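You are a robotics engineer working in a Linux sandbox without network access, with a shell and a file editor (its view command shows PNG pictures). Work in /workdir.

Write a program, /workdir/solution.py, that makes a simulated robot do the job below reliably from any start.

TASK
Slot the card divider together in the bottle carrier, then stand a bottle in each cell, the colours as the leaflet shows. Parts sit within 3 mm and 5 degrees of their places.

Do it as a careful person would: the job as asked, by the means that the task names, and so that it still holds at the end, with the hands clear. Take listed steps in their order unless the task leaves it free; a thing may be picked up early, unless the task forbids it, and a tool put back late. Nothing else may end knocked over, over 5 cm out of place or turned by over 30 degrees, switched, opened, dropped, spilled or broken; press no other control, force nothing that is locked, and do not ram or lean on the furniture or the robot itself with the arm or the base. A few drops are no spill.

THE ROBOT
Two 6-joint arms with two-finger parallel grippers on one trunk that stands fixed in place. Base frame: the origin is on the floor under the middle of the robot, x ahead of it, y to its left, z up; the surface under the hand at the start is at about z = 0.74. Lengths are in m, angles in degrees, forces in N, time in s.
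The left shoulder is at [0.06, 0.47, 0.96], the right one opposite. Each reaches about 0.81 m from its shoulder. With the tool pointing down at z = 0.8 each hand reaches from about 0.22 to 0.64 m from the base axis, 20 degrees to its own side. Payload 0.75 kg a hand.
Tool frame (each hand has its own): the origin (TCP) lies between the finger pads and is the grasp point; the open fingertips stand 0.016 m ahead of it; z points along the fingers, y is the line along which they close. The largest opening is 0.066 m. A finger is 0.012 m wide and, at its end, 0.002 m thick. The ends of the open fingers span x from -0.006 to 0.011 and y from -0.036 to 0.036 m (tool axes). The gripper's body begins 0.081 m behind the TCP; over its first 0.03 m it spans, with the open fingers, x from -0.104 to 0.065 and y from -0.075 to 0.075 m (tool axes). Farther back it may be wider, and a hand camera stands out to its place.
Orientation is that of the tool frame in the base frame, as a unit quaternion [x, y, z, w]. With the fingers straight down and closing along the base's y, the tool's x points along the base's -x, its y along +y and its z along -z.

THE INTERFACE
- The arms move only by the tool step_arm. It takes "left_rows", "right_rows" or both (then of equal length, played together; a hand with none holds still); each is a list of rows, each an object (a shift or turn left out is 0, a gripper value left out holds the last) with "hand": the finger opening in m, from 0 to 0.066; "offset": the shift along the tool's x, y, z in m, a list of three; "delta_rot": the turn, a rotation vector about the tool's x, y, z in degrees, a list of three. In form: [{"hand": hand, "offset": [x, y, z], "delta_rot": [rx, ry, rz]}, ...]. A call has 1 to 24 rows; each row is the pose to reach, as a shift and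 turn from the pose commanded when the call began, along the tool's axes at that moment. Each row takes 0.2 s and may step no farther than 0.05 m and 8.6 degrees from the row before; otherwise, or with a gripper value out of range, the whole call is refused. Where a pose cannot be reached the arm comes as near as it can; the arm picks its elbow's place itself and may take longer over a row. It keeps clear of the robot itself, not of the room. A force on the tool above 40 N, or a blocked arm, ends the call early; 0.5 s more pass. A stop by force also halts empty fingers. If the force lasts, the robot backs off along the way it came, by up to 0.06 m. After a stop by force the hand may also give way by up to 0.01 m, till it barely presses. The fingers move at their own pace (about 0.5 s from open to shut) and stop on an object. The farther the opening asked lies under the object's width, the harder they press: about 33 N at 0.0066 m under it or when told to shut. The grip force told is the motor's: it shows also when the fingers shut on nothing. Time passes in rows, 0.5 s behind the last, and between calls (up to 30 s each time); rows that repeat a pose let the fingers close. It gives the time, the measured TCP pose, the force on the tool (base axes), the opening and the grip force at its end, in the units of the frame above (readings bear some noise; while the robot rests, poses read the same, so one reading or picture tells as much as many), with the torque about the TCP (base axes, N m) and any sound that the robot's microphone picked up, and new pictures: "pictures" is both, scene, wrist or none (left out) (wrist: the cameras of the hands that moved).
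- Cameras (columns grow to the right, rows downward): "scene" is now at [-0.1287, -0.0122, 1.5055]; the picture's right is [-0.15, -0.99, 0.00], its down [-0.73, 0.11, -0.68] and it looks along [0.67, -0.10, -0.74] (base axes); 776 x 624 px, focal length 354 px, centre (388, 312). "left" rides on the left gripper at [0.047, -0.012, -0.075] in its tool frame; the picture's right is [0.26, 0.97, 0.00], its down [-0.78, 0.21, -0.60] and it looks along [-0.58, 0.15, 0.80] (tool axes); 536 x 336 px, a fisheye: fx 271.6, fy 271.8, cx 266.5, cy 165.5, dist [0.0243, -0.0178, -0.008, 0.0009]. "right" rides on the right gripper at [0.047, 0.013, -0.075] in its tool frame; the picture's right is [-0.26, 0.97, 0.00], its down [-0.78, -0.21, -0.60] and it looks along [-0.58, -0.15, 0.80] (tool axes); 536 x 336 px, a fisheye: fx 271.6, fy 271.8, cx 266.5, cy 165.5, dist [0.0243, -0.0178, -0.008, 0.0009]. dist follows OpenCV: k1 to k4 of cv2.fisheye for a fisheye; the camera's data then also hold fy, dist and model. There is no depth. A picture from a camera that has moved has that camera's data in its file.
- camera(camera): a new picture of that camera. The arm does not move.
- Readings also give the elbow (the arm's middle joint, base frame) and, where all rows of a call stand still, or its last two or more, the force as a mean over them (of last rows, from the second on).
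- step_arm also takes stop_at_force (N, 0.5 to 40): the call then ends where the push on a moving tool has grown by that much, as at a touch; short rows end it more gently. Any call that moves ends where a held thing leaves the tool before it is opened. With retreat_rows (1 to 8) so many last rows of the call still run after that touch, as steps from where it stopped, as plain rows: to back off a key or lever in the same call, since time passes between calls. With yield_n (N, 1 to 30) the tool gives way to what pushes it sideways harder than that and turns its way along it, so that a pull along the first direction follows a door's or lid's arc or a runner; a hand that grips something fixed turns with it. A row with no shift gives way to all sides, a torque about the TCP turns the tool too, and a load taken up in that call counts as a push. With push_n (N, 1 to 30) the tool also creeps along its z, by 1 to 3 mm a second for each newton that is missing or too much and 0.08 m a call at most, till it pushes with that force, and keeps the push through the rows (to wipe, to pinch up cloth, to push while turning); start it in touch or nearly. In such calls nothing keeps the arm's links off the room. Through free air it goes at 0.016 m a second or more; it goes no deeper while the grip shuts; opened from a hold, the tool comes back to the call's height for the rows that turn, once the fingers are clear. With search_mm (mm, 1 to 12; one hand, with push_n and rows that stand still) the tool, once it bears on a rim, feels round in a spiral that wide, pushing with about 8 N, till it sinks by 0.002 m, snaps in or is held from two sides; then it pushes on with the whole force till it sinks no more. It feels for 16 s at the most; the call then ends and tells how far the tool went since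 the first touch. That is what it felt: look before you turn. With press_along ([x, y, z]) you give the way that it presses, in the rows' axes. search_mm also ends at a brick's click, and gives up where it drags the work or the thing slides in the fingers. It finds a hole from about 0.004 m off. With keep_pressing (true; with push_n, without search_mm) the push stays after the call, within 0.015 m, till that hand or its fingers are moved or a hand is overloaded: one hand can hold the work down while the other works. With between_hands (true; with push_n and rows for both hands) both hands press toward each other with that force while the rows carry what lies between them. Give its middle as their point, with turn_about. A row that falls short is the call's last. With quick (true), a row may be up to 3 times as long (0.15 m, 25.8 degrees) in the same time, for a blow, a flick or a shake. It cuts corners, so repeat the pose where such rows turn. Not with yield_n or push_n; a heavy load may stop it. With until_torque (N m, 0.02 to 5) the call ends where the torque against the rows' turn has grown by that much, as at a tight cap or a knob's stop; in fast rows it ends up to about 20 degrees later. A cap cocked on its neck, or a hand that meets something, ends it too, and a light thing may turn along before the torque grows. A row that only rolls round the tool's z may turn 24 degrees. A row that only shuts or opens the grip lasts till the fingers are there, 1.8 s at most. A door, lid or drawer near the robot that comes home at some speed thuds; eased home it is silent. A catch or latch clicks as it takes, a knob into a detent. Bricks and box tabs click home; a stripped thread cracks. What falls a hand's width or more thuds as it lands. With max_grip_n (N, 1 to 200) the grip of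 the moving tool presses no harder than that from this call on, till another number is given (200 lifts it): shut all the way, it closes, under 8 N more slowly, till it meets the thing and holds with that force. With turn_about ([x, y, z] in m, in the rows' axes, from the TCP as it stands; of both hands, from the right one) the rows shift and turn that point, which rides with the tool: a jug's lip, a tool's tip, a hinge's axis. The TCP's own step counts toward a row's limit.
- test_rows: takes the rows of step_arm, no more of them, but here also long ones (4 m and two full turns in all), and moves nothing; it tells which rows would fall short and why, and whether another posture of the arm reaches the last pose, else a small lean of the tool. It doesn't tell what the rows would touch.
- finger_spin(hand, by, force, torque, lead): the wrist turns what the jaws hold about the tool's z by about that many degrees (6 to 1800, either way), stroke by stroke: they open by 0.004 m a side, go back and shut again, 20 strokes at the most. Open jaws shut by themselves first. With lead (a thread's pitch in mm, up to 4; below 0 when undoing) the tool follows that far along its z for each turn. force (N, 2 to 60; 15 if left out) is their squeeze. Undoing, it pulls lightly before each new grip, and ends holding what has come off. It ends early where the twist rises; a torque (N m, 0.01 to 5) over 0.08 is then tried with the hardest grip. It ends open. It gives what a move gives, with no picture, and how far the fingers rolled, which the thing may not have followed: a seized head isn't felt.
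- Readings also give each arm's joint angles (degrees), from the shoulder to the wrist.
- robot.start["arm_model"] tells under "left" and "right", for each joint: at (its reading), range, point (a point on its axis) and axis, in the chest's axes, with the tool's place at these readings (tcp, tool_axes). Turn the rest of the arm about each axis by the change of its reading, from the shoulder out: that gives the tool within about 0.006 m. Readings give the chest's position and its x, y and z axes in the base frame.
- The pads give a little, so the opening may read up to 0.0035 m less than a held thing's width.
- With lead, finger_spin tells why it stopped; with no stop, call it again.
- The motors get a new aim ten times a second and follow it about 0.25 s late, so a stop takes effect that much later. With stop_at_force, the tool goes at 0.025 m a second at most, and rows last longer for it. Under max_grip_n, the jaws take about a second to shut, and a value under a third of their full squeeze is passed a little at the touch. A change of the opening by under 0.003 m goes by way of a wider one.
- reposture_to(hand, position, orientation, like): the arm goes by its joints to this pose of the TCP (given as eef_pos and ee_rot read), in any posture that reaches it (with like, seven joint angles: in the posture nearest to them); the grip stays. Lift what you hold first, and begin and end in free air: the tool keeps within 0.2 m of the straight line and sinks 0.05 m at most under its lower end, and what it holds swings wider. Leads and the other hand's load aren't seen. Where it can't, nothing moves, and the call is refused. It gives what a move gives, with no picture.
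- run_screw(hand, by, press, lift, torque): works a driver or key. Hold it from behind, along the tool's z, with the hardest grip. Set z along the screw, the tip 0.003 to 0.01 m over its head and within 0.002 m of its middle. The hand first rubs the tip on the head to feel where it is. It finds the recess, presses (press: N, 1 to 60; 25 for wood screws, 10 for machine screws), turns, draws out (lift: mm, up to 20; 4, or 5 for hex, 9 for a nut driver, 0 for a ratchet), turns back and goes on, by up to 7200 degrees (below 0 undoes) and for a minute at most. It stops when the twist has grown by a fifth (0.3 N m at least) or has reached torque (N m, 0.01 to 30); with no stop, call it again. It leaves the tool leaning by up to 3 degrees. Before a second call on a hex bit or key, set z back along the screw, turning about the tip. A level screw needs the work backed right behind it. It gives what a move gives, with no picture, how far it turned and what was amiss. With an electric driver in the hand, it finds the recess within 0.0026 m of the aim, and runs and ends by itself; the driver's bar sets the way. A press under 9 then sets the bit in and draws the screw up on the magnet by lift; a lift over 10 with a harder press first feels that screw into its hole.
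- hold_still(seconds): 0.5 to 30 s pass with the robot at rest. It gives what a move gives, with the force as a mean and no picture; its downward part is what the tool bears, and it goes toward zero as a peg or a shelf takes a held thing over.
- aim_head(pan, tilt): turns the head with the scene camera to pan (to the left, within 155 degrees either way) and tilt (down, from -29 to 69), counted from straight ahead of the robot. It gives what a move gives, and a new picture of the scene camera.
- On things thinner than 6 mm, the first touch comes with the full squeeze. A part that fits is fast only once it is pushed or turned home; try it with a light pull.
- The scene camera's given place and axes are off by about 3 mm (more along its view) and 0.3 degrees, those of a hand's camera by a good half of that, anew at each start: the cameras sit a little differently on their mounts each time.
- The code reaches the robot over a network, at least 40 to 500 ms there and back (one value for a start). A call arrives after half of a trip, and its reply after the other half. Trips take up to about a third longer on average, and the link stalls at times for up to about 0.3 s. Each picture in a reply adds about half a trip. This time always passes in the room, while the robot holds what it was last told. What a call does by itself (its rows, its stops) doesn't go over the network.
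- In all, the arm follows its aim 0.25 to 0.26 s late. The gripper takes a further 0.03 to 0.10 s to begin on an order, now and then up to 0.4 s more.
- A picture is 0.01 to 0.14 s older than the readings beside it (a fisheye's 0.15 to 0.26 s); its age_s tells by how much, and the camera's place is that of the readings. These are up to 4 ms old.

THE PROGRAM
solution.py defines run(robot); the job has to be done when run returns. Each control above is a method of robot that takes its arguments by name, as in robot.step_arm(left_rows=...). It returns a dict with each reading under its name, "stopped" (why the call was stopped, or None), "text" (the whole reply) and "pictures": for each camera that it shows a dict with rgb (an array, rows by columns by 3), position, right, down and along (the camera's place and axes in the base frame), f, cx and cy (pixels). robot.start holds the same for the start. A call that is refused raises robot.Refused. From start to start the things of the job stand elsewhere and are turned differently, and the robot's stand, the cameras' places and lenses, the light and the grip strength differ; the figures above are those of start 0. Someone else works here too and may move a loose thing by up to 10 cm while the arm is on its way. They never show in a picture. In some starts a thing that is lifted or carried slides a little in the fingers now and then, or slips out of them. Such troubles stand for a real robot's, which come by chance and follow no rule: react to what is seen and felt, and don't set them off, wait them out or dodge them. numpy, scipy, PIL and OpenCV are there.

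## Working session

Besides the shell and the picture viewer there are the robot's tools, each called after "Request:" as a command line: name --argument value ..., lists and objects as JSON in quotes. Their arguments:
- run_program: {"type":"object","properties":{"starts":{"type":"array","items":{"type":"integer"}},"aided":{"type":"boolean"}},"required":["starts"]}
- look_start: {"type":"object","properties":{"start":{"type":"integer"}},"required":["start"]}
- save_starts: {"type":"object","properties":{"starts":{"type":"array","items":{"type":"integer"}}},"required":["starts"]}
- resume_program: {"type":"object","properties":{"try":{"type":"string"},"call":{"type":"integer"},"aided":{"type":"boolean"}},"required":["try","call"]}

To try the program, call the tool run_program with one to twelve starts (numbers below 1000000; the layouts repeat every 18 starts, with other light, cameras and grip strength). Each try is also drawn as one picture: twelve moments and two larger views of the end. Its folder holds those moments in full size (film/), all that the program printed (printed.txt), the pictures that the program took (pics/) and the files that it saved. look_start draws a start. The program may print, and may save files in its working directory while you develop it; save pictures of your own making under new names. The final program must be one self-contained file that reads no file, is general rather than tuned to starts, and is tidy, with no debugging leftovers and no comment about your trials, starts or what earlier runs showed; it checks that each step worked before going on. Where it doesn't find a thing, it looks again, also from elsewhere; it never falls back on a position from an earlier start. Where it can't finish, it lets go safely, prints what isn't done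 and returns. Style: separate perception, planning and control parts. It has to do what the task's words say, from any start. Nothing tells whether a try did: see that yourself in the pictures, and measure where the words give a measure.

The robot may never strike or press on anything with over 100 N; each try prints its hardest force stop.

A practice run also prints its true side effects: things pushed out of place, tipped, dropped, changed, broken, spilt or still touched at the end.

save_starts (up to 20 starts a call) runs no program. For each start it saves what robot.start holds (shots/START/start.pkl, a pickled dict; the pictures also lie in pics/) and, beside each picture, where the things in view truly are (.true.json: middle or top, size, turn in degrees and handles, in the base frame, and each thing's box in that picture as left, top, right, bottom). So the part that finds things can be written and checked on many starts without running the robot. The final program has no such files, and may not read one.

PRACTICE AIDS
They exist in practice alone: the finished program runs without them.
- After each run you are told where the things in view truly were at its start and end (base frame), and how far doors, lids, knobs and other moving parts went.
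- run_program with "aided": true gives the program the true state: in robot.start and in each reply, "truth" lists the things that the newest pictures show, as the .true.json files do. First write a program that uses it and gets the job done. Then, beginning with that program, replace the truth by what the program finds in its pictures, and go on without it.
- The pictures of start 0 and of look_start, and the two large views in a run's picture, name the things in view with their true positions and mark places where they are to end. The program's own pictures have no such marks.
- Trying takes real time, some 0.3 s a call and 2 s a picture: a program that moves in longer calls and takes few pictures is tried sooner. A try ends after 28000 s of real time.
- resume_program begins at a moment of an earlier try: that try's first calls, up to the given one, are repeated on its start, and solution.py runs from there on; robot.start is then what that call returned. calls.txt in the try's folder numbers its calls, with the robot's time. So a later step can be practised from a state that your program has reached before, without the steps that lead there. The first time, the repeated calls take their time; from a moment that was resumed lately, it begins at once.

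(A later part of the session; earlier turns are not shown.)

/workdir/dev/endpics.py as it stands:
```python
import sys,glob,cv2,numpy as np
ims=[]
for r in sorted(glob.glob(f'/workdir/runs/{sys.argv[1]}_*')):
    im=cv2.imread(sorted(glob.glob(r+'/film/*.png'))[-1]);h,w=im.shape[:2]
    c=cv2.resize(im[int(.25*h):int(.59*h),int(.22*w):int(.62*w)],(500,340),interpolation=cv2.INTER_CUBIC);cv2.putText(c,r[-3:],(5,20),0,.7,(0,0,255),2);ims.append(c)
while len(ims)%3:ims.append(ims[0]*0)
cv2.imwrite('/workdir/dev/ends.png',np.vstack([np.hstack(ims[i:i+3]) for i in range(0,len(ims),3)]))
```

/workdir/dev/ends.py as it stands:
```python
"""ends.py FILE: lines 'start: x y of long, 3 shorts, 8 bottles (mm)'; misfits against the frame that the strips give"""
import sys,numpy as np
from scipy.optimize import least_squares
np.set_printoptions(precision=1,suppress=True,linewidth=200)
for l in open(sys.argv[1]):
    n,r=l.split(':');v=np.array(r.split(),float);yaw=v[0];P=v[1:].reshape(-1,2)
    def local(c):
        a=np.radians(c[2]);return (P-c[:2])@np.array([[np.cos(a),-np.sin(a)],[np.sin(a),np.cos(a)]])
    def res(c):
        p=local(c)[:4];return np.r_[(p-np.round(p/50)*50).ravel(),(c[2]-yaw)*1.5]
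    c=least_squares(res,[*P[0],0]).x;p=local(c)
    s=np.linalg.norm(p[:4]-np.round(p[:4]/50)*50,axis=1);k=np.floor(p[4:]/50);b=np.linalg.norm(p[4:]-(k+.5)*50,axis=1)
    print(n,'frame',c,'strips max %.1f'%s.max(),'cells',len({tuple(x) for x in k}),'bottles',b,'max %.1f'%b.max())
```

Request:
run_program --starts '[413,414,415,416,417,418,419,420,421,422,423,424]'

```text
start 413: the program ran to its end; ended at 936 s after 573 calls; force stops 0; side effects: none; picture: runs/033_start413/film.png
truly, at the start (base frame, m): long divider strip middle [0.64, 0.28, 0.781], turned -90.0 degrees; short divider strip middle [0.5, 0.2, 0.781], turned 0.0 degrees; short divider strip middle [0.5, 0.27, 0.781], turned 0.0 degrees; short divider strip middle [0.5, 0.34, 0.781], turned 0.0 degrees; miniature bottle middle [0.649, -0.026, 0.809], turned -48.0 degrees; miniature bottle middle [0.624, -0.476, 0.809], turned -143.0 degrees; miniature bottle middle [0.357, -0.009, 0.809], turned 47.0 degrees; miniature bottle middle [0.496, -0.294, 0.809], turned 13.0 degrees; miniature bottle middle [0.598, -0.314, 0.809], turned 173.0 degrees; miniature bottle middle [0.546, -0.199, 0.809], turned 113.0 degrees; miniature bottle middle [0.341, -0.31, 0.809], turned 108.0 degrees; miniature bottle middle [0.647, 0.052, 0.809], turned -17.0 degrees; bottle carrier middle [0.515, 0.0, 0.769], turned -90.0 degrees
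truly, at the end (base frame, m): long divider strip middle [0.516, 0.0, 0.787], turned -90.0 degrees; short divider strip middle [0.516, 0.0, 0.787], turned 0.0 degrees; short divider strip middle [0.516, -0.05, 0.787], turned 0.0 degrees; short divider strip middle [0.516, 0.05, 0.787], turned -179.0 degrees; miniature bottle middle [0.49, 0.074, 0.815], turned 12.0 degrees; miniature bottle middle [0.54, -0.074, 0.815], turned -122.0 degrees; miniature bottle middle [0.491, 0.025, 0.815], turned 58.0 degrees; miniature bottle middle [0.54, -0.025, 0.815], turned -6.0 degrees; miniature bottle middle [0.492, -0.025, 0.815], turned -135.0 degrees; miniature bottle middle [0.542, 0.026, 0.815], turned 83.0 degrees; miniature bottle middle [0.49, -0.076, 0.815], turned 156.0 degrees; miniature bottle middle [0.54, 0.074, 0.815], turned -53.0 degrees
Trouble: the left arm stopped: stopped in row 10 (left hand): the held thing left the tool; the commanded pose is now the measured one.
Done: the divider and all bottles are in place.

start 414: the program ran to its end; ended at 831 s after 510 calls; force stops 0; side effects: none; picture: runs/033_start414/film.png
truly, at the start (base frame, m): long divider strip middle [0.59, 0.28, 0.781], turned -90.0 degrees; short divider strip middle [0.45, 0.2, 0.781], turned 0.0 degrees; short divider strip middle [0.45, 0.27, 0.781], turned 0.0 degrees; short divider strip middle [0.45, 0.34, 0.781], turned 0.0 degrees; miniature bottle middle [0.623, -0.017, 0.809], turned 0.0 degrees; miniature bottle middle [0.443, -0.308, 0.809], turned -84.0 degrees; miniature bottle middle [0.475, -0.397, 0.809], turned -82.0 degrees; miniature bottle middle [0.536, -0.238, 0.809], turned -70.0 degrees; miniature bottle middle [0.635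, -0.168, 0.809], turned 117.0 degrees; miniature bottle middle [0.262, -0.214, 0.809], turned 23.0 degrees; miniature bottle middle [0.356, -0.423, 0.809], turned -129.0 degrees; miniature bottle middle [0.292, -0.337, 0.809], turned 124.0 degrees; bottle carrier middle [0.465, 0.0, 0.769], turned -90.0 degrees
truly, at the end (base frame, m): long divider strip middle [0.465, -0.001, 0.787], turned -90.0 degrees; short divider strip middle [0.465, -0.002, 0.787], turned 0.0 degrees; short divider strip middle [0.465, -0.051, 0.787], turned 0.0 degrees; short divider strip middle [0.465, 0.049, 0.787], turned 0.0 degrees; miniature bottle middle [0.439, 0.073, 0.815], turned -21.0 degrees; miniature bottle middle [0.489, -0.076, 0.815], turned -88.0 degrees; miniature bottle middle [0.49, -0.027, 0.815], turned -83.0 degrees; miniature bottle middle [0.439, 0.024, 0.815], turned -19.0 degrees; miniature bottle middle [0.49, 0.024, 0.815], turned 137.0 degrees; miniature bottle middle [0.441, -0.027, 0.815], turned 63.0 degrees; miniature bottle middle [0.441, -0.077, 0.815], turned -129.0 degrees; miniature bottle middle [0.491, 0.073, 0.815], turned 174.0 degrees
Done: the divider and all bottles are in place.

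start 415: the program ran to its end; ended at 1041 s after 561 calls; force stops 0; side effects: none; picture: runs/033_start415/film.png
truly, at the start (base frame, m): long divider strip middle [0.59, 0.28, 0.781], turned -90.0 degrees; short divider strip middle [0.45, 0.2, 0.781], turned 0.0 degrees; short divider strip middle [0.45, 0.27, 0.781], turned 0.0 degrees; short divider strip middle [0.45, 0.34, 0.781], turned 0.0 degrees; miniature bottle middle [0.588, -0.142, 0.809], turned -107.0 degrees; miniature bottle middle [0.33, -0.125, 0.809], turned -29.0 degrees; miniature bottle middle [0.419, -0.222, 0.809], turned 77.0 degrees; miniature bottle middle [0.596, -0.074, 0.809], turned -4.0 degrees; miniature bottle middle [0.384, -0.506, 0.809], turned -108.0 degrees; miniature bottle middle [0.4, -0.383, 0.809], turned 31.0 degrees; miniature bottle middle [0.54, -0.284, 0.809], turned 173.0 degrees; miniature bottle middle [0.498, -0.191, 0.809], turned 0.0 degrees; bottle carrier middle [0.465, 0.0, 0.769], turned -90.0 degrees
truly, at the end (base frame, m): long divider strip middle [0.466, -0.001, 0.787], turned -90.0 degrees; short divider strip middle [0.466, -0.001, 0.787], turned 0.0 degrees; short divider strip middle [0.467, -0.052, 0.787], turned 0.0 degrees; short divider strip middle [0.466, 0.048, 0.787], turned -180.0 degrees; miniature bottle middle [0.491, -0.077, 0.815], turned -87.0 degrees; miniature bottle middle [0.44, 0.073, 0.815], turned -28.0 degrees; miniature bottle middle [0.491, -0.027, 0.815], turned 60.0 degrees; miniature bottle middle [0.442, 0.024, 0.815], turned -3.0 degrees; miniature bottle middle [0.442, -0.027, 0.815], turned -22.0 degrees; miniature bottle middle [0.491, 0.023, 0.815], turned 111.0 degrees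; miniature bottle middle [0.441, -0.076, 0.815], turned 174.0 degrees; miniature bottle middle [0.491, 0.073, 0.815], turned 50.0 degrees
Done: the divider and all bottles are in place.

start 416: the program ran to its end; ended at 1060 s after 552 calls; force stops 0; side effects: none; picture: runs/033_start416/film.png
truly, at the start (base frame, m): long divider strip middle [0.64, 0.23, 0.781], turned -90.0 degrees; short divider strip middle [0.5, 0.15, 0.781], turned 0.0 degrees; short divider strip middle [0.5, 0.22, 0.781], turned 0.0 degrees; short divider strip middle [0.5, 0.29, 0.781], turned 0.0 degrees; miniature bottle middle [0.307, -0.08, 0.809], turned -123.0 degrees; miniature bottle middle [0.31, -0.488, 0.809], turned 117.0 degrees; miniature bottle middle [0.445, -0.258, 0.809], turned 84.0 degrees; miniature bottle middle [0.255, -0.311, 0.809], turned 91.0 degrees; miniature bottle middle [0.383, -0.018, 0.809], turned 80.0 degrees; miniature bottle middle [0.566, -0.45, 0.809], turned 98.0 degrees; miniature bottle middle [0.521, -0.55, 0.809], turned 82.0 degrees; miniature bottle middle [0.655, 0.011, 0.809], turned 137.0 degrees; bottle carrier middle [0.515, -0.05, 0.769], turned -90.0 degrees
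truly, at the end (base frame, m): long divider strip middle [0.517, -0.052, 0.787], turned -90.0 degrees; short divider strip middle [0.517, -0.052, 0.787], turned 180.0 degrees; short divider strip middle [0.517, -0.102, 0.787], turned -179.0 degrees; short divider strip middle [0.517, -0.002, 0.787], turned 0.0 degrees; miniature bottle middle [0.49, 0.023, 0.815], turned -95.0 degrees; miniature bottle middle [0.542, -0.126, 0.815], turned 137.0 degrees; miniature bottle middle [0.492, -0.026, 0.815], turned 125.0 degrees; miniature bottle middle [0.542, -0.077, 0.815], turned 61.0 degrees; miniature bottle middle [0.541, -0.026, 0.815], turned 89.0 degrees; miniature bottle middle [0.492, -0.077, 0.815], turned 158.0 degrees; miniature bottle middle [0.493, -0.126, 0.815], turned 102.0 degrees; miniature bottle middle [0.542, 0.023, 0.815], turned 107.0 degrees
Done: the divider and all bottles are in place.

start 417: the program ran to its end; ended at 830 s after 512 calls; force stops 0; side effects: none; picture: runs/033_start417/film.png
truly, at the start (base frame, m): long divider strip middle [0.59, 0.28, 0.781], turned -90.0 degrees; short divider strip middle [0.45, 0.2, 0.781], turned 0.0 degrees; short divider strip middle [0.45, 0.27, 0.781], turned 0.0 degrees; short divider strip middle [0.45, 0.34, 0.781], turned 0.0 degrees; miniature bottle middle [0.281, 0.02, 0.809], turned 177.0 degrees; miniature bottle middle [0.455, -0.331, 0.809], turned -168.0 degrees; miniature bottle middle [0.49, -0.503, 0.809], turned 80.0 degrees; miniature bottle middle [0.56, -0.439, 0.809], turned -155.0 degrees; miniature bottle middle [0.283, -0.373, 0.809], turned 108.0 degrees; miniature bottle middle [0.546, -0.342, 0.809], turned 28.0 degrees; miniature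 bottle middle [0.582, -0.206, 0.809], turned -82.0 degrees; miniature bottle middle [0.359, -0.199, 0.809], turned -75.0 degrees; bottle carrier middle [0.465, 0.0, 0.769], turned -90.0 degrees
truly, at the end (base frame, m): long divider strip middle [0.466, 0.0, 0.787], turned -90.0 degrees; short divider strip middle [0.465, 0.0, 0.787], turned 0.0 degrees; short divider strip middle [0.465, -0.049, 0.787], turned 0.0 degrees; short divider strip middle [0.465, 0.05, 0.787], turned -180.0 degrees; miniature bottle middle [0.44, 0.075, 0.815], turned 167.0 degrees; miniature bottle middle [0.489, -0.074, 0.815], turned -166.0 degrees; miniature bottle middle [0.491, -0.024, 0.815], turned 90.0 degrees; miniature bottle middle [0.441, 0.026, 0.815], turned -85.0 degrees; miniature bottle middle [0.441, -0.024, 0.815], turned 168.0 degrees; miniature bottle middle [0.491, 0.026, 0.815], turned 45.0 degrees; miniature bottle middle [0.441, -0.075, 0.815], turned -62.0 degrees; miniature bottle middle [0.49, 0.075, 0.815], turned -85.0 degrees
Done: the divider and all bottles are in place.

start 418: the program ran to its end; ended at 990 s after 585 calls; force stops 0; side effects: none; picture: runs/033_start418/film.png
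truly, at the start (base frame, m): long divider strip middle [0.59, 0.28, 0.781], turned -90.0 degrees; short divider strip middle [0.45, 0.2, 0.781], turned 0.0 degrees; short divider strip middle [0.45, 0.27, 0.781], turned 0.0 degrees; short divider strip middle [0.45, 0.34, 0.781], turned 0.0 degrees; miniature bottle middle [0.299, -0.018, 0.809], turned -102.0 degrees; miniature bottle middle [0.313, -0.328, 0.809], turned 128.0 degrees; miniature bottle middle [0.435, -0.36, 0.809], turned 16.0 degrees; miniature bottle middle [0.426, -0.251, 0.809], turned 110.0 degrees; miniature bottle middle [0.212, -0.419, 0.809], turned -114.0 degrees; miniature bottle middle [0.512, -0.224, 0.809], turned 56.0 degrees; miniature bottle middle [0.591, -0.222, 0.809], turned 41.0 degrees; miniature bottle middle [0.601, -0.087, 0.809], turned -92.0 degrees; bottle carrier middle [0.465, 0.0, 0.769], turned -90.0 degrees
truly, at the end (base frame, m): long divider strip middle [0.466, -0.001, 0.787], turned -90.0 degrees; short divider strip middle [0.466, -0.001, 0.787], turned 0.0 degrees; short divider strip middle [0.466, -0.051, 0.787], turned 0.0 degrees; short divider strip middle [0.466, 0.049, 0.787], turned 0.0 degrees; miniature bottle middle [0.44, 0.074, 0.815], turned -132.0 degrees; miniature bottle middle [0.49, -0.075, 0.815], turned 118.0 degrees; miniature bottle middle [0.491, -0.027, 0.815], turned 7.0 degrees; miniature bottle middle [0.441, 0.025, 0.815], turned 172.0 degrees; miniature bottle middle [0.441, -0.027, 0.815], turned -33.0 degrees; miniature bottle middle [0.49, 0.025, 0.815], turned 36.0 degrees; miniature bottle middle [0.441, -0.074, 0.815], turned 71.0 degrees; miniature bottle middle [0.493, 0.073, 0.815], turned -21.0 degrees
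Trouble: not seen where expected: clear bottle.
Done: the divider and all bottles are in place.

start 419: the program ran to its end; ended at 2164 s after 1054 calls; force stops 0; side effects: none; picture: runs/033_start419/film.png
truly, at the start (base frame, m): long divider strip middle [0.69, 0.33, 0.781], turned -90.0 degrees; short divider strip middle [0.55, 0.25, 0.781], turned 0.0 degrees; short divider strip middle [0.55, 0.32, 0.781], turned 0.0 degrees; short divider strip middle [0.55, 0.39, 0.781], turned 0.0 degrees; miniature bottle middle [0.42, -0.082, 0.809], turned 140.0 degrees; miniature bottle middle [0.716, -0.059, 0.809], turned -24.0 degrees; miniature bottle middle [0.618, -0.307, 0.809], turned 81.0 degrees; miniature bottle middle [0.471, -0.24, 0.809], turned -164.0 degrees; miniature bottle middle [0.526, -0.149, 0.809], turned -125.0 degrees; miniature bottle middle [0.392, -0.191, 0.809], turned 89.0 degrees; miniature bottle middle [0.481, -0.422, 0.809], turned 13.0 degrees; miniature bottle middle [0.794, -0.309, 0.809], turned -161.0 degrees; bottle carrier middle [0.565, 0.05, 0.769], turned -90.0 degrees
truly, at the end (base frame, m): long divider strip middle [0.565, 0.051, 0.787], turned -90.0 degrees; short divider strip middle [0.566, 0.05, 0.787], turned 0.0 degrees; short divider strip middle [0.566, 0.001, 0.787], turned 0.0 degrees; short divider strip middle [0.566, 0.1, 0.787], turned 0.0 degrees; miniature bottle middle [0.591, -0.025, 0.815], turned 67.0 degrees; miniature bottle middle [0.218, -0.421, 0.762], turned 25.0 degrees; miniature bottle middle [0.591, 0.025, 0.815], turned 67.0 degrees; miniature bottle middle [0.541, 0.074, 0.815], turned -143.0 degrees; miniature bottle middle [0.59, 0.076,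 0.815], turned -123.0 degrees; miniature bottle middle [0.541, 0.026, 0.815], turned 145.0 degrees; miniature bottle middle [0.592, 0.126, 0.815], turned 124.0 degrees; miniature bottle middle [0.794, -0.309, 0.809], turned -161.0 degrees
Trouble: the left arm stopped: stopped in row 10 (left hand): the held thing left the tool; the commanded pose is now the measured one.
Trouble: the right arm stopped: stopped in row 11 (right hand): the held thing left the tool; the commanded pose is now the measured one.
Trouble: no part found for the front cell 1.
Trouble: no part found for the front cell 1.
Trouble: no part found for the front cell 1.
Trouble: no part found for the front cell 1.
Trouble: no part found for the front cell 1.
Trouble: no part found for the front cell 1.
Not done: nothing sits in the front cell 1, front cell 4.

start 420: the program ran to its end; ended at 1045 s after 586 calls; force stops 0; side effects: none; picture: runs/033_start420/film.png
truly, at the start (base frame, m): long divider strip middle [0.69, 0.28, 0.781], turned -90.0 degrees; short divider strip middle [0.55, 0.2, 0.781], turned 0.0 degrees; short divider strip middle [0.55, 0.27, 0.781], turned 0.0 degrees; short divider strip middle [0.55, 0.34, 0.781], turned 0.0 degrees; miniature bottle middle [0.556, -0.206, 0.809], turned -174.0 degrees; miniature bottle middle [0.616, -0.328, 0.809], turned -87.0 degrees; miniature bottle middle [0.672, -0.222, 0.809], turned -26.0 degrees; miniature bottle middle [0.436, -0.442, 0.809], turned 102.0 degrees; miniature bottle middle [0.511, -0.284, 0.809], turned 70.0 degrees; miniature bottle middle [0.615, -0.418, 0.809], turned 66.0 degrees; miniature bottle middle [0.4, -0.188, 0.809], turned 161.0 degrees; miniature bottle middle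 [0.485, 0.152, 0.809], turned -35.0 degrees; bottle carrier middle [0.565, 0.0, 0.769], turned -90.0 degrees
truly, at the end (base frame, m): long divider strip middle [0.567, 0.0, 0.787], turned -90.0 degrees; short divider strip middle [0.567, 0.05, 0.787], turned 0.0 degrees; short divider strip middle [0.567, 0.0, 0.787], turned 0.0 degrees; short divider strip middle [0.567, -0.05, 0.787], turned -180.0 degrees; miniature bottle middle [0.541, 0.074, 0.815], turned -55.0 degrees; miniature bottle middle [0.593, -0.075, 0.815], turned -101.0 degrees; miniature bottle middle [0.542, 0.025, 0.815], turned 9.0 degrees; miniature bottle middle [0.591, -0.024, 0.815], turned 93.0 degrees; miniature bottle middle [0.591, 0.025, 0.815], turned 44.0 degrees; miniature bottle middle [0.543, -0.026, 0.815], turned 77.0 degrees; miniature bottle middle [0.542, -0.075, 0.815], turned 121.0 degrees; miniature bottle middle [0.592, 0.074, 0.815], turned -11.0 degrees
Done: the divider and all bottles are in place.

start 421: the program ran to its end; ended at 925 s after 550 calls; force stops 0; side effects: none; picture: runs/033_start421/film.png
truly, at the start (base frame, m): long divider strip middle [0.64, 0.23, 0.781], turned -90.0 degrees; short divider strip middle [0.5, 0.15, 0.781], turned 0.0 degrees; short divider strip middle [0.5, 0.22, 0.781], turned 0.0 degrees; short divider strip middle [0.5, 0.29, 0.781], turned 0.0 degrees; miniature bottle middle [0.249, -0.348, 0.809], turned -130.0 degrees; miniature bottle middle [0.572, -0.562, 0.809], turned 137.0 degrees; miniature bottle middle [0.324, -0.54, 0.809], turned 123.0 degrees; miniature bottle middle [0.626, -0.171, 0.809], turned -13.0 degrees; miniature bottle middle [0.391, -0.132, 0.809],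 turned -117.0 degrees; miniature bottle middle [0.595, -0.369, 0.809], turned -168.0 degrees; miniature bottle middle [0.448, -0.258, 0.809], turned 130.0 degrees; miniature bottle middle [0.305, -0.227, 0.809], turned -77.0 degrees; bottle carrier middle [0.515, -0.05, 0.769], turned -90.0 degrees
truly, at the end (base frame, m): long divider strip middle [0.516, -0.049, 0.787], turned -90.0 degrees; short divider strip middle [0.516, -0.05, 0.787], turned -180.0 degrees; short divider strip middle [0.516, -0.1, 0.787], turned 180.0 degrees; short divider strip middle [0.516, 0.001, 0.787], turned 0.0 degrees; miniature bottle middle [0.491, 0.026, 0.815], turned -90.0 degrees; miniature bottle middle [0.54, -0.123, 0.815], turned 166.0 degrees; miniature bottle middle [0.541, -0.075, 0.815], turned 143.0 degrees; miniature bottle middle [0.491, -0.024, 0.815], turned 7.0 degrees; miniature bottle middle [0.54, -0.024, 0.815], turned -89.0 degrees; miniature bottle middle [0.49, -0.074, 0.815], turned -158.0 degrees; miniature bottle middle [0.49, -0.123, 0.815], turned 108.0 degrees; miniature bottle middle [0.541, 0.027, 0.815], turned -17.0 degrees
Done: the divider and all bottles are in place.

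start 422: the program ran to its end; ended at 922 s after 553 calls; force stops 0; side effects: none; picture: runs/033_start422/film.png
truly, at the start (base frame, m): long divider strip middle [0.59, 0.18, 0.781], turned -90.0 degrees; short divider strip middle [0.45, 0.1, 0.781], turned 0.0 degrees; short divider strip middle [0.45, 0.17, 0.781], turned 0.0 degrees; short divider strip middle [0.45, 0.24, 0.781], turned 0.0 degrees; miniature bottle middle [0.285, -0.098, 0.809], turned 90.0 degrees; miniature bottle middle [0.357, -0.344, 0.809], turned -5.0 degrees; miniature bottle middle [0.553, -0.518, 0.809], turned 11.0 degrees; miniature bottle middle [0.587, -0.322, 0.809], turned -165.0 degrees; miniature bottle middle [0.591, -0.238, 0.809], turned 85.0 degrees; miniature bottle middle [0.462, -0.426, 0.809], turned -119.0 degrees; miniature bottle middle [0.713, -0.407, 0.809], turned -46.0 degrees; miniature bottle middle [0.354, 0.022, 0.809], turned 102.0 degrees; bottle carrier middle [0.465, -0.1, 0.769], turned -90.0 degrees
truly, at the end (base frame, m): long divider strip middle [0.466, -0.1, 0.787], turned -90.0 degrees; short divider strip middle [0.466, -0.05, 0.787], turned 1.0 degrees; short divider strip middle [0.466, -0.1, 0.787], turned -180.0 degrees; short divider strip middle [0.466, -0.15, 0.787], turned -180.0 degrees; miniature bottle middle [0.493, -0.174, 0.815], turned 59.0 degrees; miniature bottle middle [0.441, -0.024, 0.815], turned 25.0 degrees; miniature bottle middle [0.491, -0.124, 0.815], turned 51.0 degrees; miniature bottle middle [0.442, -0.076, 0.815], turned -134.0 degrees; miniature bottle middle [0.491, -0.076, 0.815], turned 106.0 degrees; miniature bottle middle [0.44, -0.125, 0.815], turned -105.0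 degrees; miniature bottle middle [0.491, -0.023, 0.815], turned 15.0 degrees; miniature bottle middle [0.441, -0.175, 0.815], turned 33.0 degrees
Done: the divider and all bottles are in place.

start 423: the program ran to its end; ended at 984 s after 568 calls; force stops 0; side effects: none; picture: runs/033_start423/film.png
truly, at the start (base frame, m): long divider strip middle [0.59, 0.38, 0.781], turned -90.0 degrees; short divider strip middle [0.45, 0.3, 0.781], turned 0.0 degrees; short divider strip middle [0.45, 0.37, 0.781], turned 0.0 degrees; short divider strip middle [0.45, 0.44, 0.781], turned 0.0 degrees; miniature bottle middle [0.243, -0.149, 0.809], turned 91.0 degrees; miniature bottle middle [0.332, 0.09, 0.809], turned -131.0 degrees; miniature bottle middle [0.711, -0.323, 0.809], turned -35.0 degrees; miniature bottle middle [0.59, -0.088, 0.809], turned -14.0 degrees; miniature bottle middle [0.543, -0.153, 0.809], turned 178.0 degrees; miniature bottle middle [0.498, -0.399, 0.809], turned -157.0 degrees; miniature bottle middle [0.234, -0.062, 0.809], turned 81.0 degrees; miniature bottle middle [0.682, -0.142, 0.809], turned -118.0 degrees; bottle carrier middle [0.465, 0.1, 0.769], turned -90.0 degrees
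truly, at the end (base frame, m): long divider strip middle [0.467, 0.099, 0.787], turned -90.0 degrees; short divider strip middle [0.467, 0.099, 0.787], turned 1.0 degrees; short divider strip middle [0.467, 0.049, 0.787], turned -180.0 degrees; short divider strip middle [0.467, 0.148, 0.787], turned -180.0 degrees; miniature bottle middle [0.44, 0.172, 0.815], turned 111.0 degrees; miniature bottle middle [0.493, 0.023, 0.815], turned -153.0 degrees; miniature bottle middle [0.491, 0.074, 0.815], turned -16.0 degrees; miniature bottle middle [0.442, 0.125, 0.815], turned 27.0 degrees; miniature bottle middle [0.493, 0.123, 0.815], turned -109.0 degrees; miniature bottle middle [0.442, 0.074, 0.815], turned -76.0 degrees; miniature bottle middle [0.494, 0.174, 0.815], turned 125.0 degrees; miniature bottle middle [0.443, 0.022, 0.815], turned -111.0 degrees
Done: the divider and all bottles are in place.

start 424: the program ran to its end; ended at 1146 s after 534 calls; force stops 0; side effects: none; picture: runs/033_start424/film.png
truly, at the start (base frame, m): long divider strip middle [0.64, 0.23, 0.781], turned -90.0 degrees; short divider strip middle [0.5, 0.15, 0.781], turned 0.0 degrees; short divider strip middle [0.5, 0.22, 0.781], turned 0.0 degrees; short divider strip middle [0.5, 0.29, 0.781], turned 0.0 degrees; miniature bottle middle [0.549, -0.342, 0.809], turned -122.0 degrees; miniature bottle middle [0.638, -0.557, 0.809], turned 147.0 degrees; miniature bottle middle [0.397, -0.512, 0.809], turned -106.0 degrees; miniature bottle middle [0.642, -0.232, 0.809], turned 165.0 degrees; miniature bottle middle [0.686, -0.109, 0.809], turned 98.0 degrees; miniature bottle middle [0.508, -0.427, 0.809], turned 166.0 degrees; miniature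 bottle middle [0.382, -0.351, 0.809], turned -114.0 degrees; miniature bottle middle [0.426, -0.208, 0.809], turned 79.0 degrees; bottle carrier middle [0.515, -0.05, 0.769], turned -90.0 degrees
truly, at the end (base frame, m): long divider strip middle [0.517, -0.05, 0.787], turned -89.0 degrees; short divider strip middle [0.517, -0.05, 0.787], turned 0.0 degrees; short divider strip middle [0.517, -0.101, 0.787], turned -180.0 degrees; short divider strip middle [0.516, -0.001, 0.787], turned 1.0 degrees; miniature bottle middle [0.49, 0.023, 0.815], turned -73.0 degrees; miniature bottle middle [0.542, -0.124, 0.815], turned -174.0 degrees; miniature bottle middle [0.541, -0.075, 0.815], turned -93.0 degrees; miniature bottle middle [0.491, -0.025, 0.815], turned -163.0 degrees; miniature bottle middle [0.541, -0.024, 0.815], turned 129.0 degrees; miniature bottle middle [0.493, -0.076, 0.815], turned 166.0 degrees; miniature bottle middle [0.492, -0.125, 0.815], turned -134.0 degrees; miniature bottle middle [0.54, 0.024, 0.815], turned 129.0 degrees
Done: the divider and all bottles are in place.
```

```bash
cd /workdir && cat > /tmp/e33.txt <<'E'
413: 0.2 516 0 516 0 516 -50 516 50 490 74 540 -74 491 25 540 -25 492 -25 542 26 490 -76 540 74
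414: 0 465 -1 465 -2 465 -51 465 49 439 73 489 -76 490 -27 439 24 490 24 441 -27 441 -77 491 73
415: 0 466 -1 466 -1 467 -52 466 48 491 -77 440 73 491 -27 442 24 442 -27 491 23 441 -76 491 73
416: 0.2 517 -52 517 -52 517 -102 517 -2 490 23 542 -126 492 -26 542 -77 541 -26 492 -77 493 -126 542 23
417: 0 466 0 465 0 465 -49 465 50 440 75 489 -74 491 -24 441 26 441 -24 491 26 441 -75 490 75
418: 0 466 -1 466 -1 466 -51 466 49 440 74 490 -75 491 -27 441 25 441 -27 490 25 441 -74 493 73
420: 0 567 0 567 50 567 0 567 -50 541 74 593 -75 542 25 591 -24 591 25 543 -26 542 -75 592 74
421: 0 516 -49 516 -50 516 -100 516 1 491 26 540 -123 541 -75 491 -24 540 -24 490 -74 490 -123 541 27
422: 0.2 466 -100 466 -50 466 -100 466 -150 493 -174 441 -24 491 -124 442 -76 491 -76 440 -125 491 -23 441 -175
423: 0.2 467 99 467 99 467 49 467 148 440 172 493 23 491 74 442 125 493 123 442 74 494 174 443 22
424: 0.5 517 -50 517 -50 517 -101 516 -1 490 23 542 -124 541 -75 491 -25 541 -24 493 -76 492 -125 540 24
E
python3 dev/ends.py /tmp/e33.txt; python3 dev/endpics.py 033; grep -n "WORK_AREA =" solution.py; grep -n -i "left the tool" runs/033_start419/calls.txt | head; tail -3 runs/033_start419/calls.txt | cut -c1-200; ls runs/033_start419/pics | grep scene.png | tr '\n' ' '
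```

```text
413 frame [516.   -0.    0.1] strips max 0.1 cells 8 bottles [1.3 1.5 0.1 1.1 0.9 1.4 1.5 1.3] max 1.5
414 frame [465.   -1.2   0. ] strips max 0.8 cells 8 bottles [1.2 1.  0.8 1.  0.2 1.2 1.2 1.2] max 1.2
415 frame [466.3  -1.5   0.2] strips max 0.7 cells 8 bottles [0.8 1.  0.7 1.  0.8 0.6 0.8 0.6] max 1.0
416 frame [517.  -52.    0.1] strips max 0.1 cells 8 bottles [1.8 1.  1.1 0.1 1.3 0.1 1.3 0.2] max 1.8
417 frame [465.3   0.3   0. ] strips max 0.8 cells 8 bottles [0.4 1.5 1.1 1.1 1.1 1.1 0.8 0.4] max 1.5
418 frame [466.  -1.   0.] strips max 0.0 cells 8 bottles [1.  1.4 1.  1.  1.  1.4 2.  2.2] max 2.2
420 frame [567.   0.   0.] strips max 0.0 cells 8 bottles [1.4 1.  0.  1.4 1.  1.4 0.  1. ] max 1.4
421 frame [516.  -49.5  -0. ] strips max 0.5 cells 8 bottles [0.5 1.8 0.5 0.5 1.1 1.1 1.8 1.5] max 1.8
422 frame [ 466.  -100.     0.1] strips max 0.1 cells 8 bottles [2.1 1.1 0.9 1.4 1.1 1.1 2.  0.2] max 2.1
423 frame [467.   98.8   0.1] strips max 0.8 cells 8 bottles [2.5 1.2 1.1 1.3 1.3 0.3 2.2 1.9] max 2.5
424 frame [516.7 -50.5   0.5] strips max 0.6 cells 8 bottles [1.6 1.3 1.  0.9 1.4 1.1 0.9 1.3] max 1.6
337:WORK_AREA = np.array([[0.16, -0.72], [0.84, 0.6]])
1052 2158.1 s reposture_to
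1053 2158.9 s reposture_to
1054 2164.3 s step_arm
000_scene.png 006_scene.png 007_scene.png 1039_scene.png 1040_scene.png 281_scene.png 282_scene.png 635_scene.png 636_scene.png 718_scene.png 719_scene.png 799_scene.png 800_scene.png 878_scene.png 879_scene.png 960_scene.png 961_scene.png 
```

View /workdir/runs/033_start419/film.png

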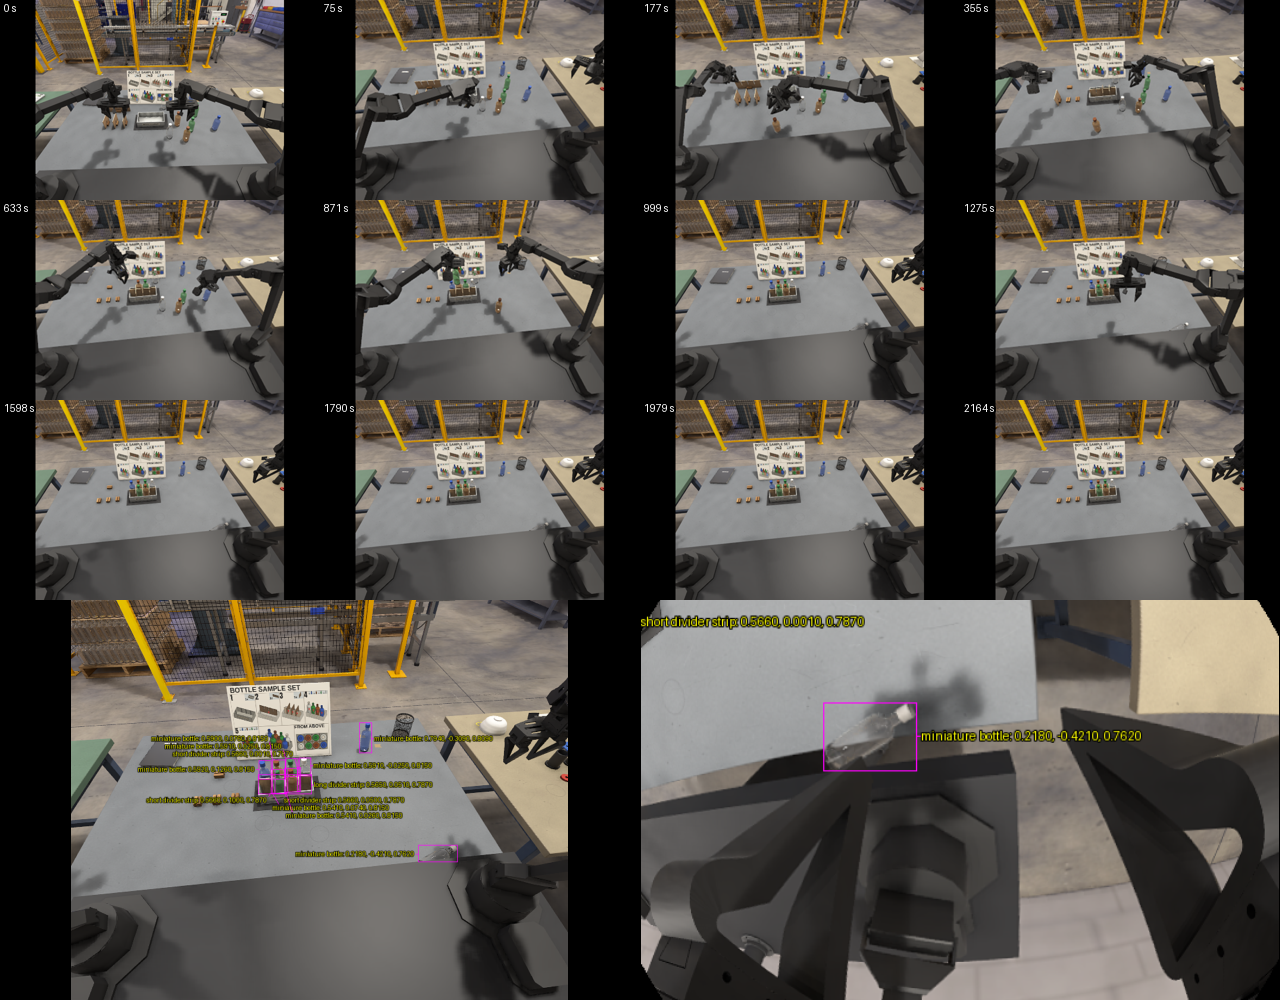

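```bash
cd /workdir && cat dev/x/resumed.py dev/x/r205.py; sed -n '1,215p' src/c_fit.py
```

```text
_run5 = run
def run(robot):
    for s in SIDES: robot.start.setdefault("pictures", {})[s] = robot.camera(camera=s)["pictures"][s]
    _run5(robot)
_fc = Job.find_carrier
def _find(job):
    _fc(job); t = job.table
    if not t.seated:
        for p in t.places[:3]: p.part = Thing(p.kind, t.in_carrier(p.offset))
        cx, cy = .515, -.05
        t.stands = [Thing('stand', on_table(cx + .125, cy + .28, np.pi / 2))] + [Thing('stand', on_table(cx - .015, cy + d)) for d in (.2, .27, .34)]
        job.surveys = 1; t.places = t.places[:4]
Job.find_carrier = _find
MOST_TROUBLES = 2
_ts = Table.take_stock
def _stock(t, *a):
    short = t.places; t.places = short + t.cells; _ts(t, *a); t.places = short
Table.take_stock = _stock


# ======================================================================================================================
# Perception: pictures and outlines
# ======================================================================================================================

COLOURS = ("clear", "green", "amber", "blue")
# Colour weights under which the inside of an outline reads higher than its outside.
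TINTS = {"bright": (0.25, 0.25, 0.25), "dark": (-0.25, -0.25, -0.25), "brown": (0.8, 0.0, -0.8),
         "green": (-0.6, 1.0, -0.4), "amber": (0.9, -0.5, -0.4), "blue": (-0.5, -0.4, 0.9),
         "green cap": (-2.0, 1.8, 0.2), "amber cap": (1.8, -3.0, 1.2), "blue cap": (-0.7, -0.9, 1.6)}
# Clear glass has no tint, but the thick foot of a bottle shows as a dark line.
CHANNELS = [*TINTS, "dark line"]
CONTRAST = 0.07
EDGE_NOISE = 1.5
LEAST_SUPPORT = 0.5
WORK_AREA = np.array([[0.16, -0.72], [0.84, 0.6]])
# The leaflet leans back, and its view of the filled carrier from above is at its lower right.
LEAFLET_LEAN, PLAN_MIDDLE, PLAN_PITCH = 30 * DEG, np.array([0.128, 0, 0.065]), 0.033
# Two convex pieces that cover one shut finger, in the tool frame.
FINGER_HULLS = [np.array(corners) * MM for corners in (
    [[-4, 1, 18], [6, 0, 18], [-18, 4, -42], [18, 4, -50], [-22, 30, -46], [22, 26, -46]],
    [[-19, 4, -38], [-22, 7, -78], [-20, 36, -50], [27, 10, -48], [23, 28, -50], [27, 6, -58], [31, 26, -58],
     [30, 7, -82], [14, 28, -76]])]


def frame_of(picture):
    u, _, v = np.linalg.svd(np.c_[picture["right"], picture["down"], picture["along"]])
    return pose(picture["position"], u @ v)


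class Lens:
    """Projection of one camera; a hand's camera also knows its mount, and so what the fingers hide."""

    def __init__(self, picture, mount=None):
        self.shape = picture["rgb"].shape[:2]
        self.focal = np.array([picture["f"], picture.get("fy", picture["f"])])
        self.centre = np.array([picture["cx"], picture["cy"]])
        self.fisheye = picture.get("dist")
        self.mount = mount
        self.masks = {}

    def project(self, points):
        """Pixels of points given in the camera's frame."""
        radius = np.linalg.norm(points[..., :2], axis=-1, keepdims=True) + 1e-12
        angle = np.minimum(np.arctan2(radius, points[..., 2:]), 1.4)
        if self.fisheye is None:
            out = np.tan(angle)
        else:
            out = angle * np.polyval(np.r_[self.fisheye[::-1], 1], angle ** 2)
        return self.centre + self.focal * points[..., :2] * out / radius

    def mask(self, opening):
        """The pixels that show the room."""
        key = round(opening / MM)
        if key not in self.masks:
            mask = np.ones(self.shape, np.uint8)
            if self.mount is not None:
                pixels = np.moveaxis(np.indices(self.shape)[::-1], 0, -1)
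                mask[np.linalg.norm((pixels - self.centre) / self.focal, axis=-1) > 1.03] = 0
                for corners, side in itertools.product(FINGER_HULLS, (-1, 1)):
                    corners = carry(inverse(self.mount), (corners + Y * opening / 2) * [1, side, 1])
                    points = np.linspace(corners[:, None], corners[None], 8).reshape(-1, 3)
                    cv2.fillConvexPoly(mask, cv2.convexHull(self.project(points).astype(np.int32)), 0)
            self.masks[key] = cv2.erode(mask, np.ones((9, 9)), borderValue=0).astype(bool)
        return self.masks[key]

    def shows(self, pixels, opening):
        return at_pixels(self.mask(opening), pixels)


def at_pixels(image, pixels):
    """Values of the nearest pixels; the picture's border stands for all that lies beyond it."""
    columns = np.clip(pixels[..., 0] + 0.5, 0, image.shape[1] - 1).astype(np.intp)
    return image[np.clip(pixels[..., 1] + 0.5, 0, image.shape[0] - 1).astype(np.intp), columns]


def hidden(eye, points, things, balls=None):
    """Which points are hidden from the eye by the things or the balls."""
    rays = points - eye
    blocked = np.zeros(len(points), bool)
    for T, half, _ in (solid for thing in things for solid in thing.solids()):
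        origin, way = (eye - T[:3, 3]) @ T[:3, :3], rays @ T[:3, :3] + 1e-12
        near, far = ((s * np.sign(way) * half - origin) / way for s in (-1, 1))
        blocked |= (near.max(1) < np.minimum(far.min(1), 0.99)) & (far.min(1) > 0)
    if balls is not None:
        centres, length = balls[0] - eye, np.linalg.norm(rays, axis=1, keepdims=True)
        along = unit(rays) @ centres.T
        miss = (centres ** 2).sum(1) - along ** 2
        blocked |= ((along > 0) & (along < length) & (miss < balls[1] ** 2)).any(1)
    return blocked


class View:
    """A picture with its camera's pose, the balls of the arms in it, and colours relative to the table's."""

    def __init__(self, rgb, lens, camera_pose, things, balls, opening=0.0):
        self.lens, self.pose, self.balls, self.opening = lens, camera_pose, balls, opening
        # What is nearly white in the picture may be far brighter; where all is white, no edge can be seen.
        whiteness = np.maximum(rgb.min(2, keepdims=True) - 235.0, 0)
        self.glare = cv2.erode(np.uint8(whiteness > 8), np.ones((3, 3))).astype(bool)
        self.washed_out = rgb.max(2) > 240
        rgb = rgb + 1.5 * whiteness
        spots = np.mgrid[0.2:0.8:0.01, -0.6:0.6:0.01, TABLE:TABLE + 1].reshape(3, -1).T
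        pixels = self.project(spots[self.sees(spots, things)])
        table = np.median(at_pixels(rgb, pixels) if len(pixels) else rgb.reshape(-1, 3), axis=0)
        self.colours = cv2.GaussianBlur((rgb / np.maximum(table, 10)).astype(np.float32), (0, 0), 0.6)
        lines = cv2.morphologyEx(np.log(self.colours.mean(2) + 0.12), cv2.MORPH_BLACKHAT,
                                 cv2.getStructuringElement(cv2.MORPH_ELLIPSE, (7, 7)))
        self.channels = np.array([*(self.colours @ np.float32(tint) for tint in TINTS.values()), 0.7 * lines])

    @property
    def eye(self):
        return self.pose[:3, 3]

    def project(self, points):
        return self.lens.project((points - self.eye) @ self.pose[:3, :3])

    def sees(self, points, others):
        seen = self.lens.shows(self.project(points), self.opening)
        seen[seen] = ~hidden(self.eye, points[seen], others, self.balls)
        return seen


def rectangle(x, y, z):
    return np.array([[x, y, z], [-x, y, z], [-x, -y, z], [x, -y, z]])


def ring(radius, z):
    return rot(Z, np.arange(48) * np.pi / 24) @ [radius, 0, z]


BOTTLE_BODY = np.concatenate([ring(radius, height) for radius, height in BOTTLE_PROFILE])


def patches(thing):
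    """Convex patches of the thing, the top one first: corners in its own frame, tint, and the heights between which
    their outline counts."""
    x, y, z = SIZE[thing.kind] * [0.5, 0.5, 1]
    block, anywhere = np.r_[rectangle(x, y, z), rectangle(x, y, 0)], (-np.inf, np.inf)
    if thing.kind == "mat":
        return [(block, "dark", anywhere)]
    if thing.kind == "leaflet":
        plan = PLAN_MIDDLE + rectangle(0.068, 0.035, 0)[:, [0, 2, 1]]
        return [(block, "bright", anywhere), (plan, "dark", anywhere)]
    if thing.kind == "carrier":
        return [(rectangle(x, y, z), "bright", anywhere), (rectangle(x - WALL, y - WALL, z), "dark", anywhere)]
    if thing.kind in STRIPS and thing.lies:
        slot = rectangle(SLOT_WIDTH / 2, z / 4, 0)[:, [0, 2, 1]]
        return [(block, "brown", anywhere), *((middle + slot, "dark", anywhere) for middle in SLOTS[thing.kind])]
    if thing.kind in STRIPS:
        return [(rectangle(x, y, z), "bright", anywhere), (block, "brown", (-np.inf, z - MM))]
    clear, shoulder = thing.colour == "clear", BOTTLE_PROFILE[-2][1]
    cap, glass = ("bright", "dark line") if clear else (thing.colour + " cap", thing.colour)
    if thing.lies:
        return [(np.r_[ring(CAP_RADIUS, z), ring(CAP_RADIUS, z - CAP_HEIGHT)], cap, (z - CAP_HEIGHT + MM, np.inf)),
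                (BOTTLE_BODY, glass, (-np.inf, shoulder))]
    flanks = [] if clear else [(BOTTLE_BODY, glass, (6 * MM, shoulder))]
    return [(ring(CAP_RADIUS, z), cap, anywhere), *flanks, (BOTTLE_BODY, "dark line", (-np.inf, 5 * MM))]


def contour(corners, eye, spacing):
    """Points and tangents along the outline of the corners as the eye sees it, clockwise and an angle apart."""
    ahead = unit(unit(corners - eye).mean(0))
    right = unit(np.cross(ahead, X if abs(ahead[0]) < 0.8 else Y))
    local = (corners - eye) @ np.c_[right, np.cross(ahead, right), ahead]
    flat = local[:, :2] / np.maximum(local[:, 2:], 1e-3)
    loop = corners[cv2.convexHull(np.float32(flat * 1000), returnPoints=False).ravel()]
    sides = np.roll(loop, -1, 0) - loop
    ends = np.cumsum(np.linalg.norm(unit(loop + sides - eye) - unit(loop - eye), axis=1))
    count = max(int(ends[-1] / spacing), 10)
    place = np.interp((np.arange(count) + 0.5) / count * ends[-1], np.r_[0, ends], np.arange(len(loop) + 1))
    side = np.minimum(place.astype(int), len(loop) - 1)
    return loop[side] + sides[side] * (place - side)[:, None], unit(sides[side])


class Outline:
    """The visible edge points of a thing in a view, and how they move with a twist of the thing about the pivot."""

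    SPACING = 4.0

    def __init__(self, view, thing, others, pivot):
        self.view, self.thing = view, thing
        eye = carry(inverse(thing.pose), view.eye)
        parts = []
        for patch, (corners, tint, (low, high)) in enumerate(patches(thing)):
            points, tangents = contour(corners, eye, self.SPACING / view.lens.focal[0])
            labels = np.tile([min(patch, 1), CHANNELS.index(tint)], (len(points), 1))
            part = np.c_[carry(thing.pose, points), tangents @ thing.pose[:3, :3].T, labels]
            parts.append(part[(points[:, 2] > low) & (points[:, 2] < high)])
        # From above, a bottle hides its own foot, and glare may make its cap paler than its glass.
        from_above = thing.kind == "bottle" and unit(eye)[2] > 0.95
        table = np.concatenate(parts[:-1] if from_above else parts)
        table = table[view.sees(table[:, :3], [other for other in others if other is not thing])]
        table = table[~(at_pixels(view.glare, view.project(table[:, :3])) & (table[:, 7] <= CHANNELS.index("dark")))]
        points, tangents = table[:, :3], table[:, 3:6]
        self.patch, self.tint = table[:, 6:].T.astype(int)
        self.either_way = (self.patch == 0) & from_above & (thing.colour != "clear")
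        self.pixels = view.project(points)
        slope = np.stack([view.project(points + 1e-5 * axis) - self.pixels for axis in (X, Y, Z)], -1) / 1e-5
        self.normals = unit(np.einsum("nij,nj->ni", slope, tangents))[:, ::-1] * [1, -1]
        self.motion = np.concatenate([slope, np.cross((points - pivot)[:, None], slope)], -1)

    def edges(self, reach):
        """For each point the offset along its normal to the best edge within reach, and that edge's strength."""
        steps = np.arange(-2 * reach - 3, 2 * reach + 4) / 2
        pixels = self.pixels[:, None] + steps[:, None] * self.normals[:, None]
        where = [np.broadcast_to(self.tint[:, None], pixels.shape[:2]), pixels[..., 1], pixels[..., 0]]
        profile = map_coordinates(self.view.channels, where, order=1, mode="nearest")
        drop = (profile[:, :-4] - profile[:, 4:]) / CONTRAST
        before, here, after, steps = drop[:, :-2], drop[:, 1:-1], drop[:, 2:], steps[3:-3]
        strength = np.where((here >= before) & (here > after), np.maximum(here, 0), 0)
        best = (np.arange(len(drop)), (np.tanh(strength / 2) / (1 + (steps / reach) ** 2)).argmax(1))
        between = (before - after)[best] / np.minimum((before - 2 * here + after)[best], -1e-6) / 4
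        return steps[best[1]] + np.clip(between, -0.5, 0.5), np.clip(1.5 * strength[best] - 0.5, 0, 1)
```

```bash
cd /workdir && sed -n '620,665p' runs/033_start419/calls.txt | tr '\n' ';'; echo; ls runs/033_start419/pics | grep png | sort -n | awk -F_ '$1>634 && $1<720' | tr '\n' ' '; cat dev/tile.py
```

```text
620 1083.6 s step_arm;621 1084.7 s hold_still;622 1084.8 s camera;623 1087.6 s step_arm;624 1090.3 s step_arm;625 1091.6 s hold_still;626 1091.7 s camera;627 1097.8 s step_arm;628 1100.4 s step_arm;629 1101.5 s hold_still;630 1101.6 s camera;631 1104.9 s step_arm;632 1106.0 s hold_still;633 1106.1 s camera;634 1129.6 s step_arm;635 1135.1 s step_arm;636 1136.7 s step_arm;637 1137.8 s hold_still;638 1137.9 s camera;639 1142.2 s step_arm;640 1143.3 s hold_still;641 1143.4 s camera;642 1149.1 s step_arm;643 1151.5 s step_arm;644 1152.6 s hold_still;645 1152.7 s camera;646 1156.3 s step_arm;647 1157.4 s hold_still;648 1157.5 s camera;649 1160.0 s step_arm;650 1165.5 s step_arm;651 1166.9 s step_arm;652 1168.0 s hold_still;653 1168.1 s camera;654 1171.4 s step_arm;655 1172.5 s hold_still;656 1172.6 s camera;657 1177.1 s step_arm;658 1178.2 s hold_still;659 1178.3 s camera;660 1199.6 s reposture_to;661 1200.4 s reposture_to;662 1205.7 s step_arm;663 1206.8 s aim_head;664 1207.0 s camera;665 1213.0 s step_arm;
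635_scene.png 636_scene.png 640_right.png 643_right.png 646_right.png 649_right.png 653_left.png 656_left.png 659_left.png 666_right.png 669_right.png 672_right.png 675_right.png 679_left.png 683_left.png 686_left.png 692_right.png 695_right.png 699_right.png 702_right.png 707_left.png 710_left.png 713_left.png 718_scene.png 719_scene.png import cv2,sys,numpy as np
# usage: tile.py out scale cols files...
out,sc,cols=sys.argv[1],float(sys.argv[2]),int(sys.argv[3])
ims=[]
for f in sys.argv[4:]:
    crop=None
    if ':' in f:
        f,c=f.split(':');crop=list(map(int,c.split(',')))
    im=cv2.imread(f)
    if crop: im=im[crop[1]:crop[3],crop[0]:crop[2]]
    im=cv2.resize(im,None,fx=sc,fy=sc,interpolation=cv2.INTER_CUBIC if sc>=1 else cv2.INTER_AREA)
    cv2.putText(im,f.split('/')[-1][:-4],(5,15),0,0.5,(0,255,255),1)
    ims.append(im)
h=max(i.shape[0] for i in ims);w=max(i.shape[1] for i in ims)
ims=[cv2.copyMakeBorder(i,0,h-i.shape[0],0,w-i.shape[1],0) for i in ims]
while len(ims)%cols: ims.append(np.zeros_like(ims[0]))
cv2.imwrite(out,np.vstack([np.hstack(ims[i:i+cols]) for i in range(0,len(ims),cols)]))
```

```bash
cd /workdir/runs/033_start419/pics && python3 /workdir/dev/tile.py /workdir/dev/m419.png 1 2 636_scene.png:400,300,776,560 649_right.png 675_right.png 702_right.png; sed -n '595,612p' ../calls.txt | tr '\n' ';'; sed -n '216,432p' /workdir/src/c_fit.py | grep -n -A22 "^def support\|^def locate"
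```

```text
595 1023.9 s step_arm;596 1025.0 s hold_still;597 1025.1 s camera;598 1027.5 s step_arm;599 1030.4 s step_arm;600 1031.5 s hold_still;601 1031.6 s camera;602 1035.5 s step_arm;603 1036.6 s hold_still;604 1036.7 s camera;605 1039.9 s step_arm;606 1041.0 s hold_still;607 1041.1 s camera;608 1060.2 s step_arm;609 1061.2 s step_arm;610 1066.7 s step_arm;611 1067.9 s step_arm;612 1069.0 s hold_still;104:def support(views, thing, others=(), patch=None):
105-    """The share of the thing's visible outline that lies on edges; little that is visible counts against it."""
106-    outlines = [Outline(view, thing, others, thing.top) for view in views]
107-    hits = np.concatenate([outline.hits()[(outline.patch == patch) | (patch is None)] for outline in outlines])
108-    return hits.sum() / (len(hits) + 2)
109-
110-
111-def is_there(views, thing, others):
112-    """Whether the views show the thing where its pose says; of a bottle, the cap or the glass will do."""
113-    return any(support(views, thing, others, patch) > LEAST_SUPPORT
114-               for patch in ((0, 1) if thing.kind == "bottle" else (None,)))
115-
116-
117:def locate(views, things, plays, others, sought):
118-    """Fit, if need be once more with wider play. Whether the sought things were found; if not, nothing is moved."""
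119-    before = {member: member.pose for play in plays for member in play.members}
120-    for widening in (1, 3):
121-        for play in plays:
122-            play.spread = play.spread * widening
123-        fit(views, things, plays, others)
124-        if all(is_there(views, thing, others) for thing in sought):
125-            return True
126-        for member, T in before.items():
127-            member.pose = T
128-    return False
129-
130-
131-def find_slide(views, strip, others):
132-    """Most of a strip's outline runs along it, so a fit may miss a shift that way: try such shifts."""
133-    def votes(thing):
134-        return 2 * np.concatenate([Outline(view, thing, others, thing.top).hits() for view in views]) - 1
135-
136-    start, given = strip.pose, votes(strip)
137-    best = given.sum() + 0.07 * len(given)
138-    for shift in np.r_[-10:0, 1:11] * 0.01:
139-        slid = replace(strip, pose=start @ pose(shift * X))
```

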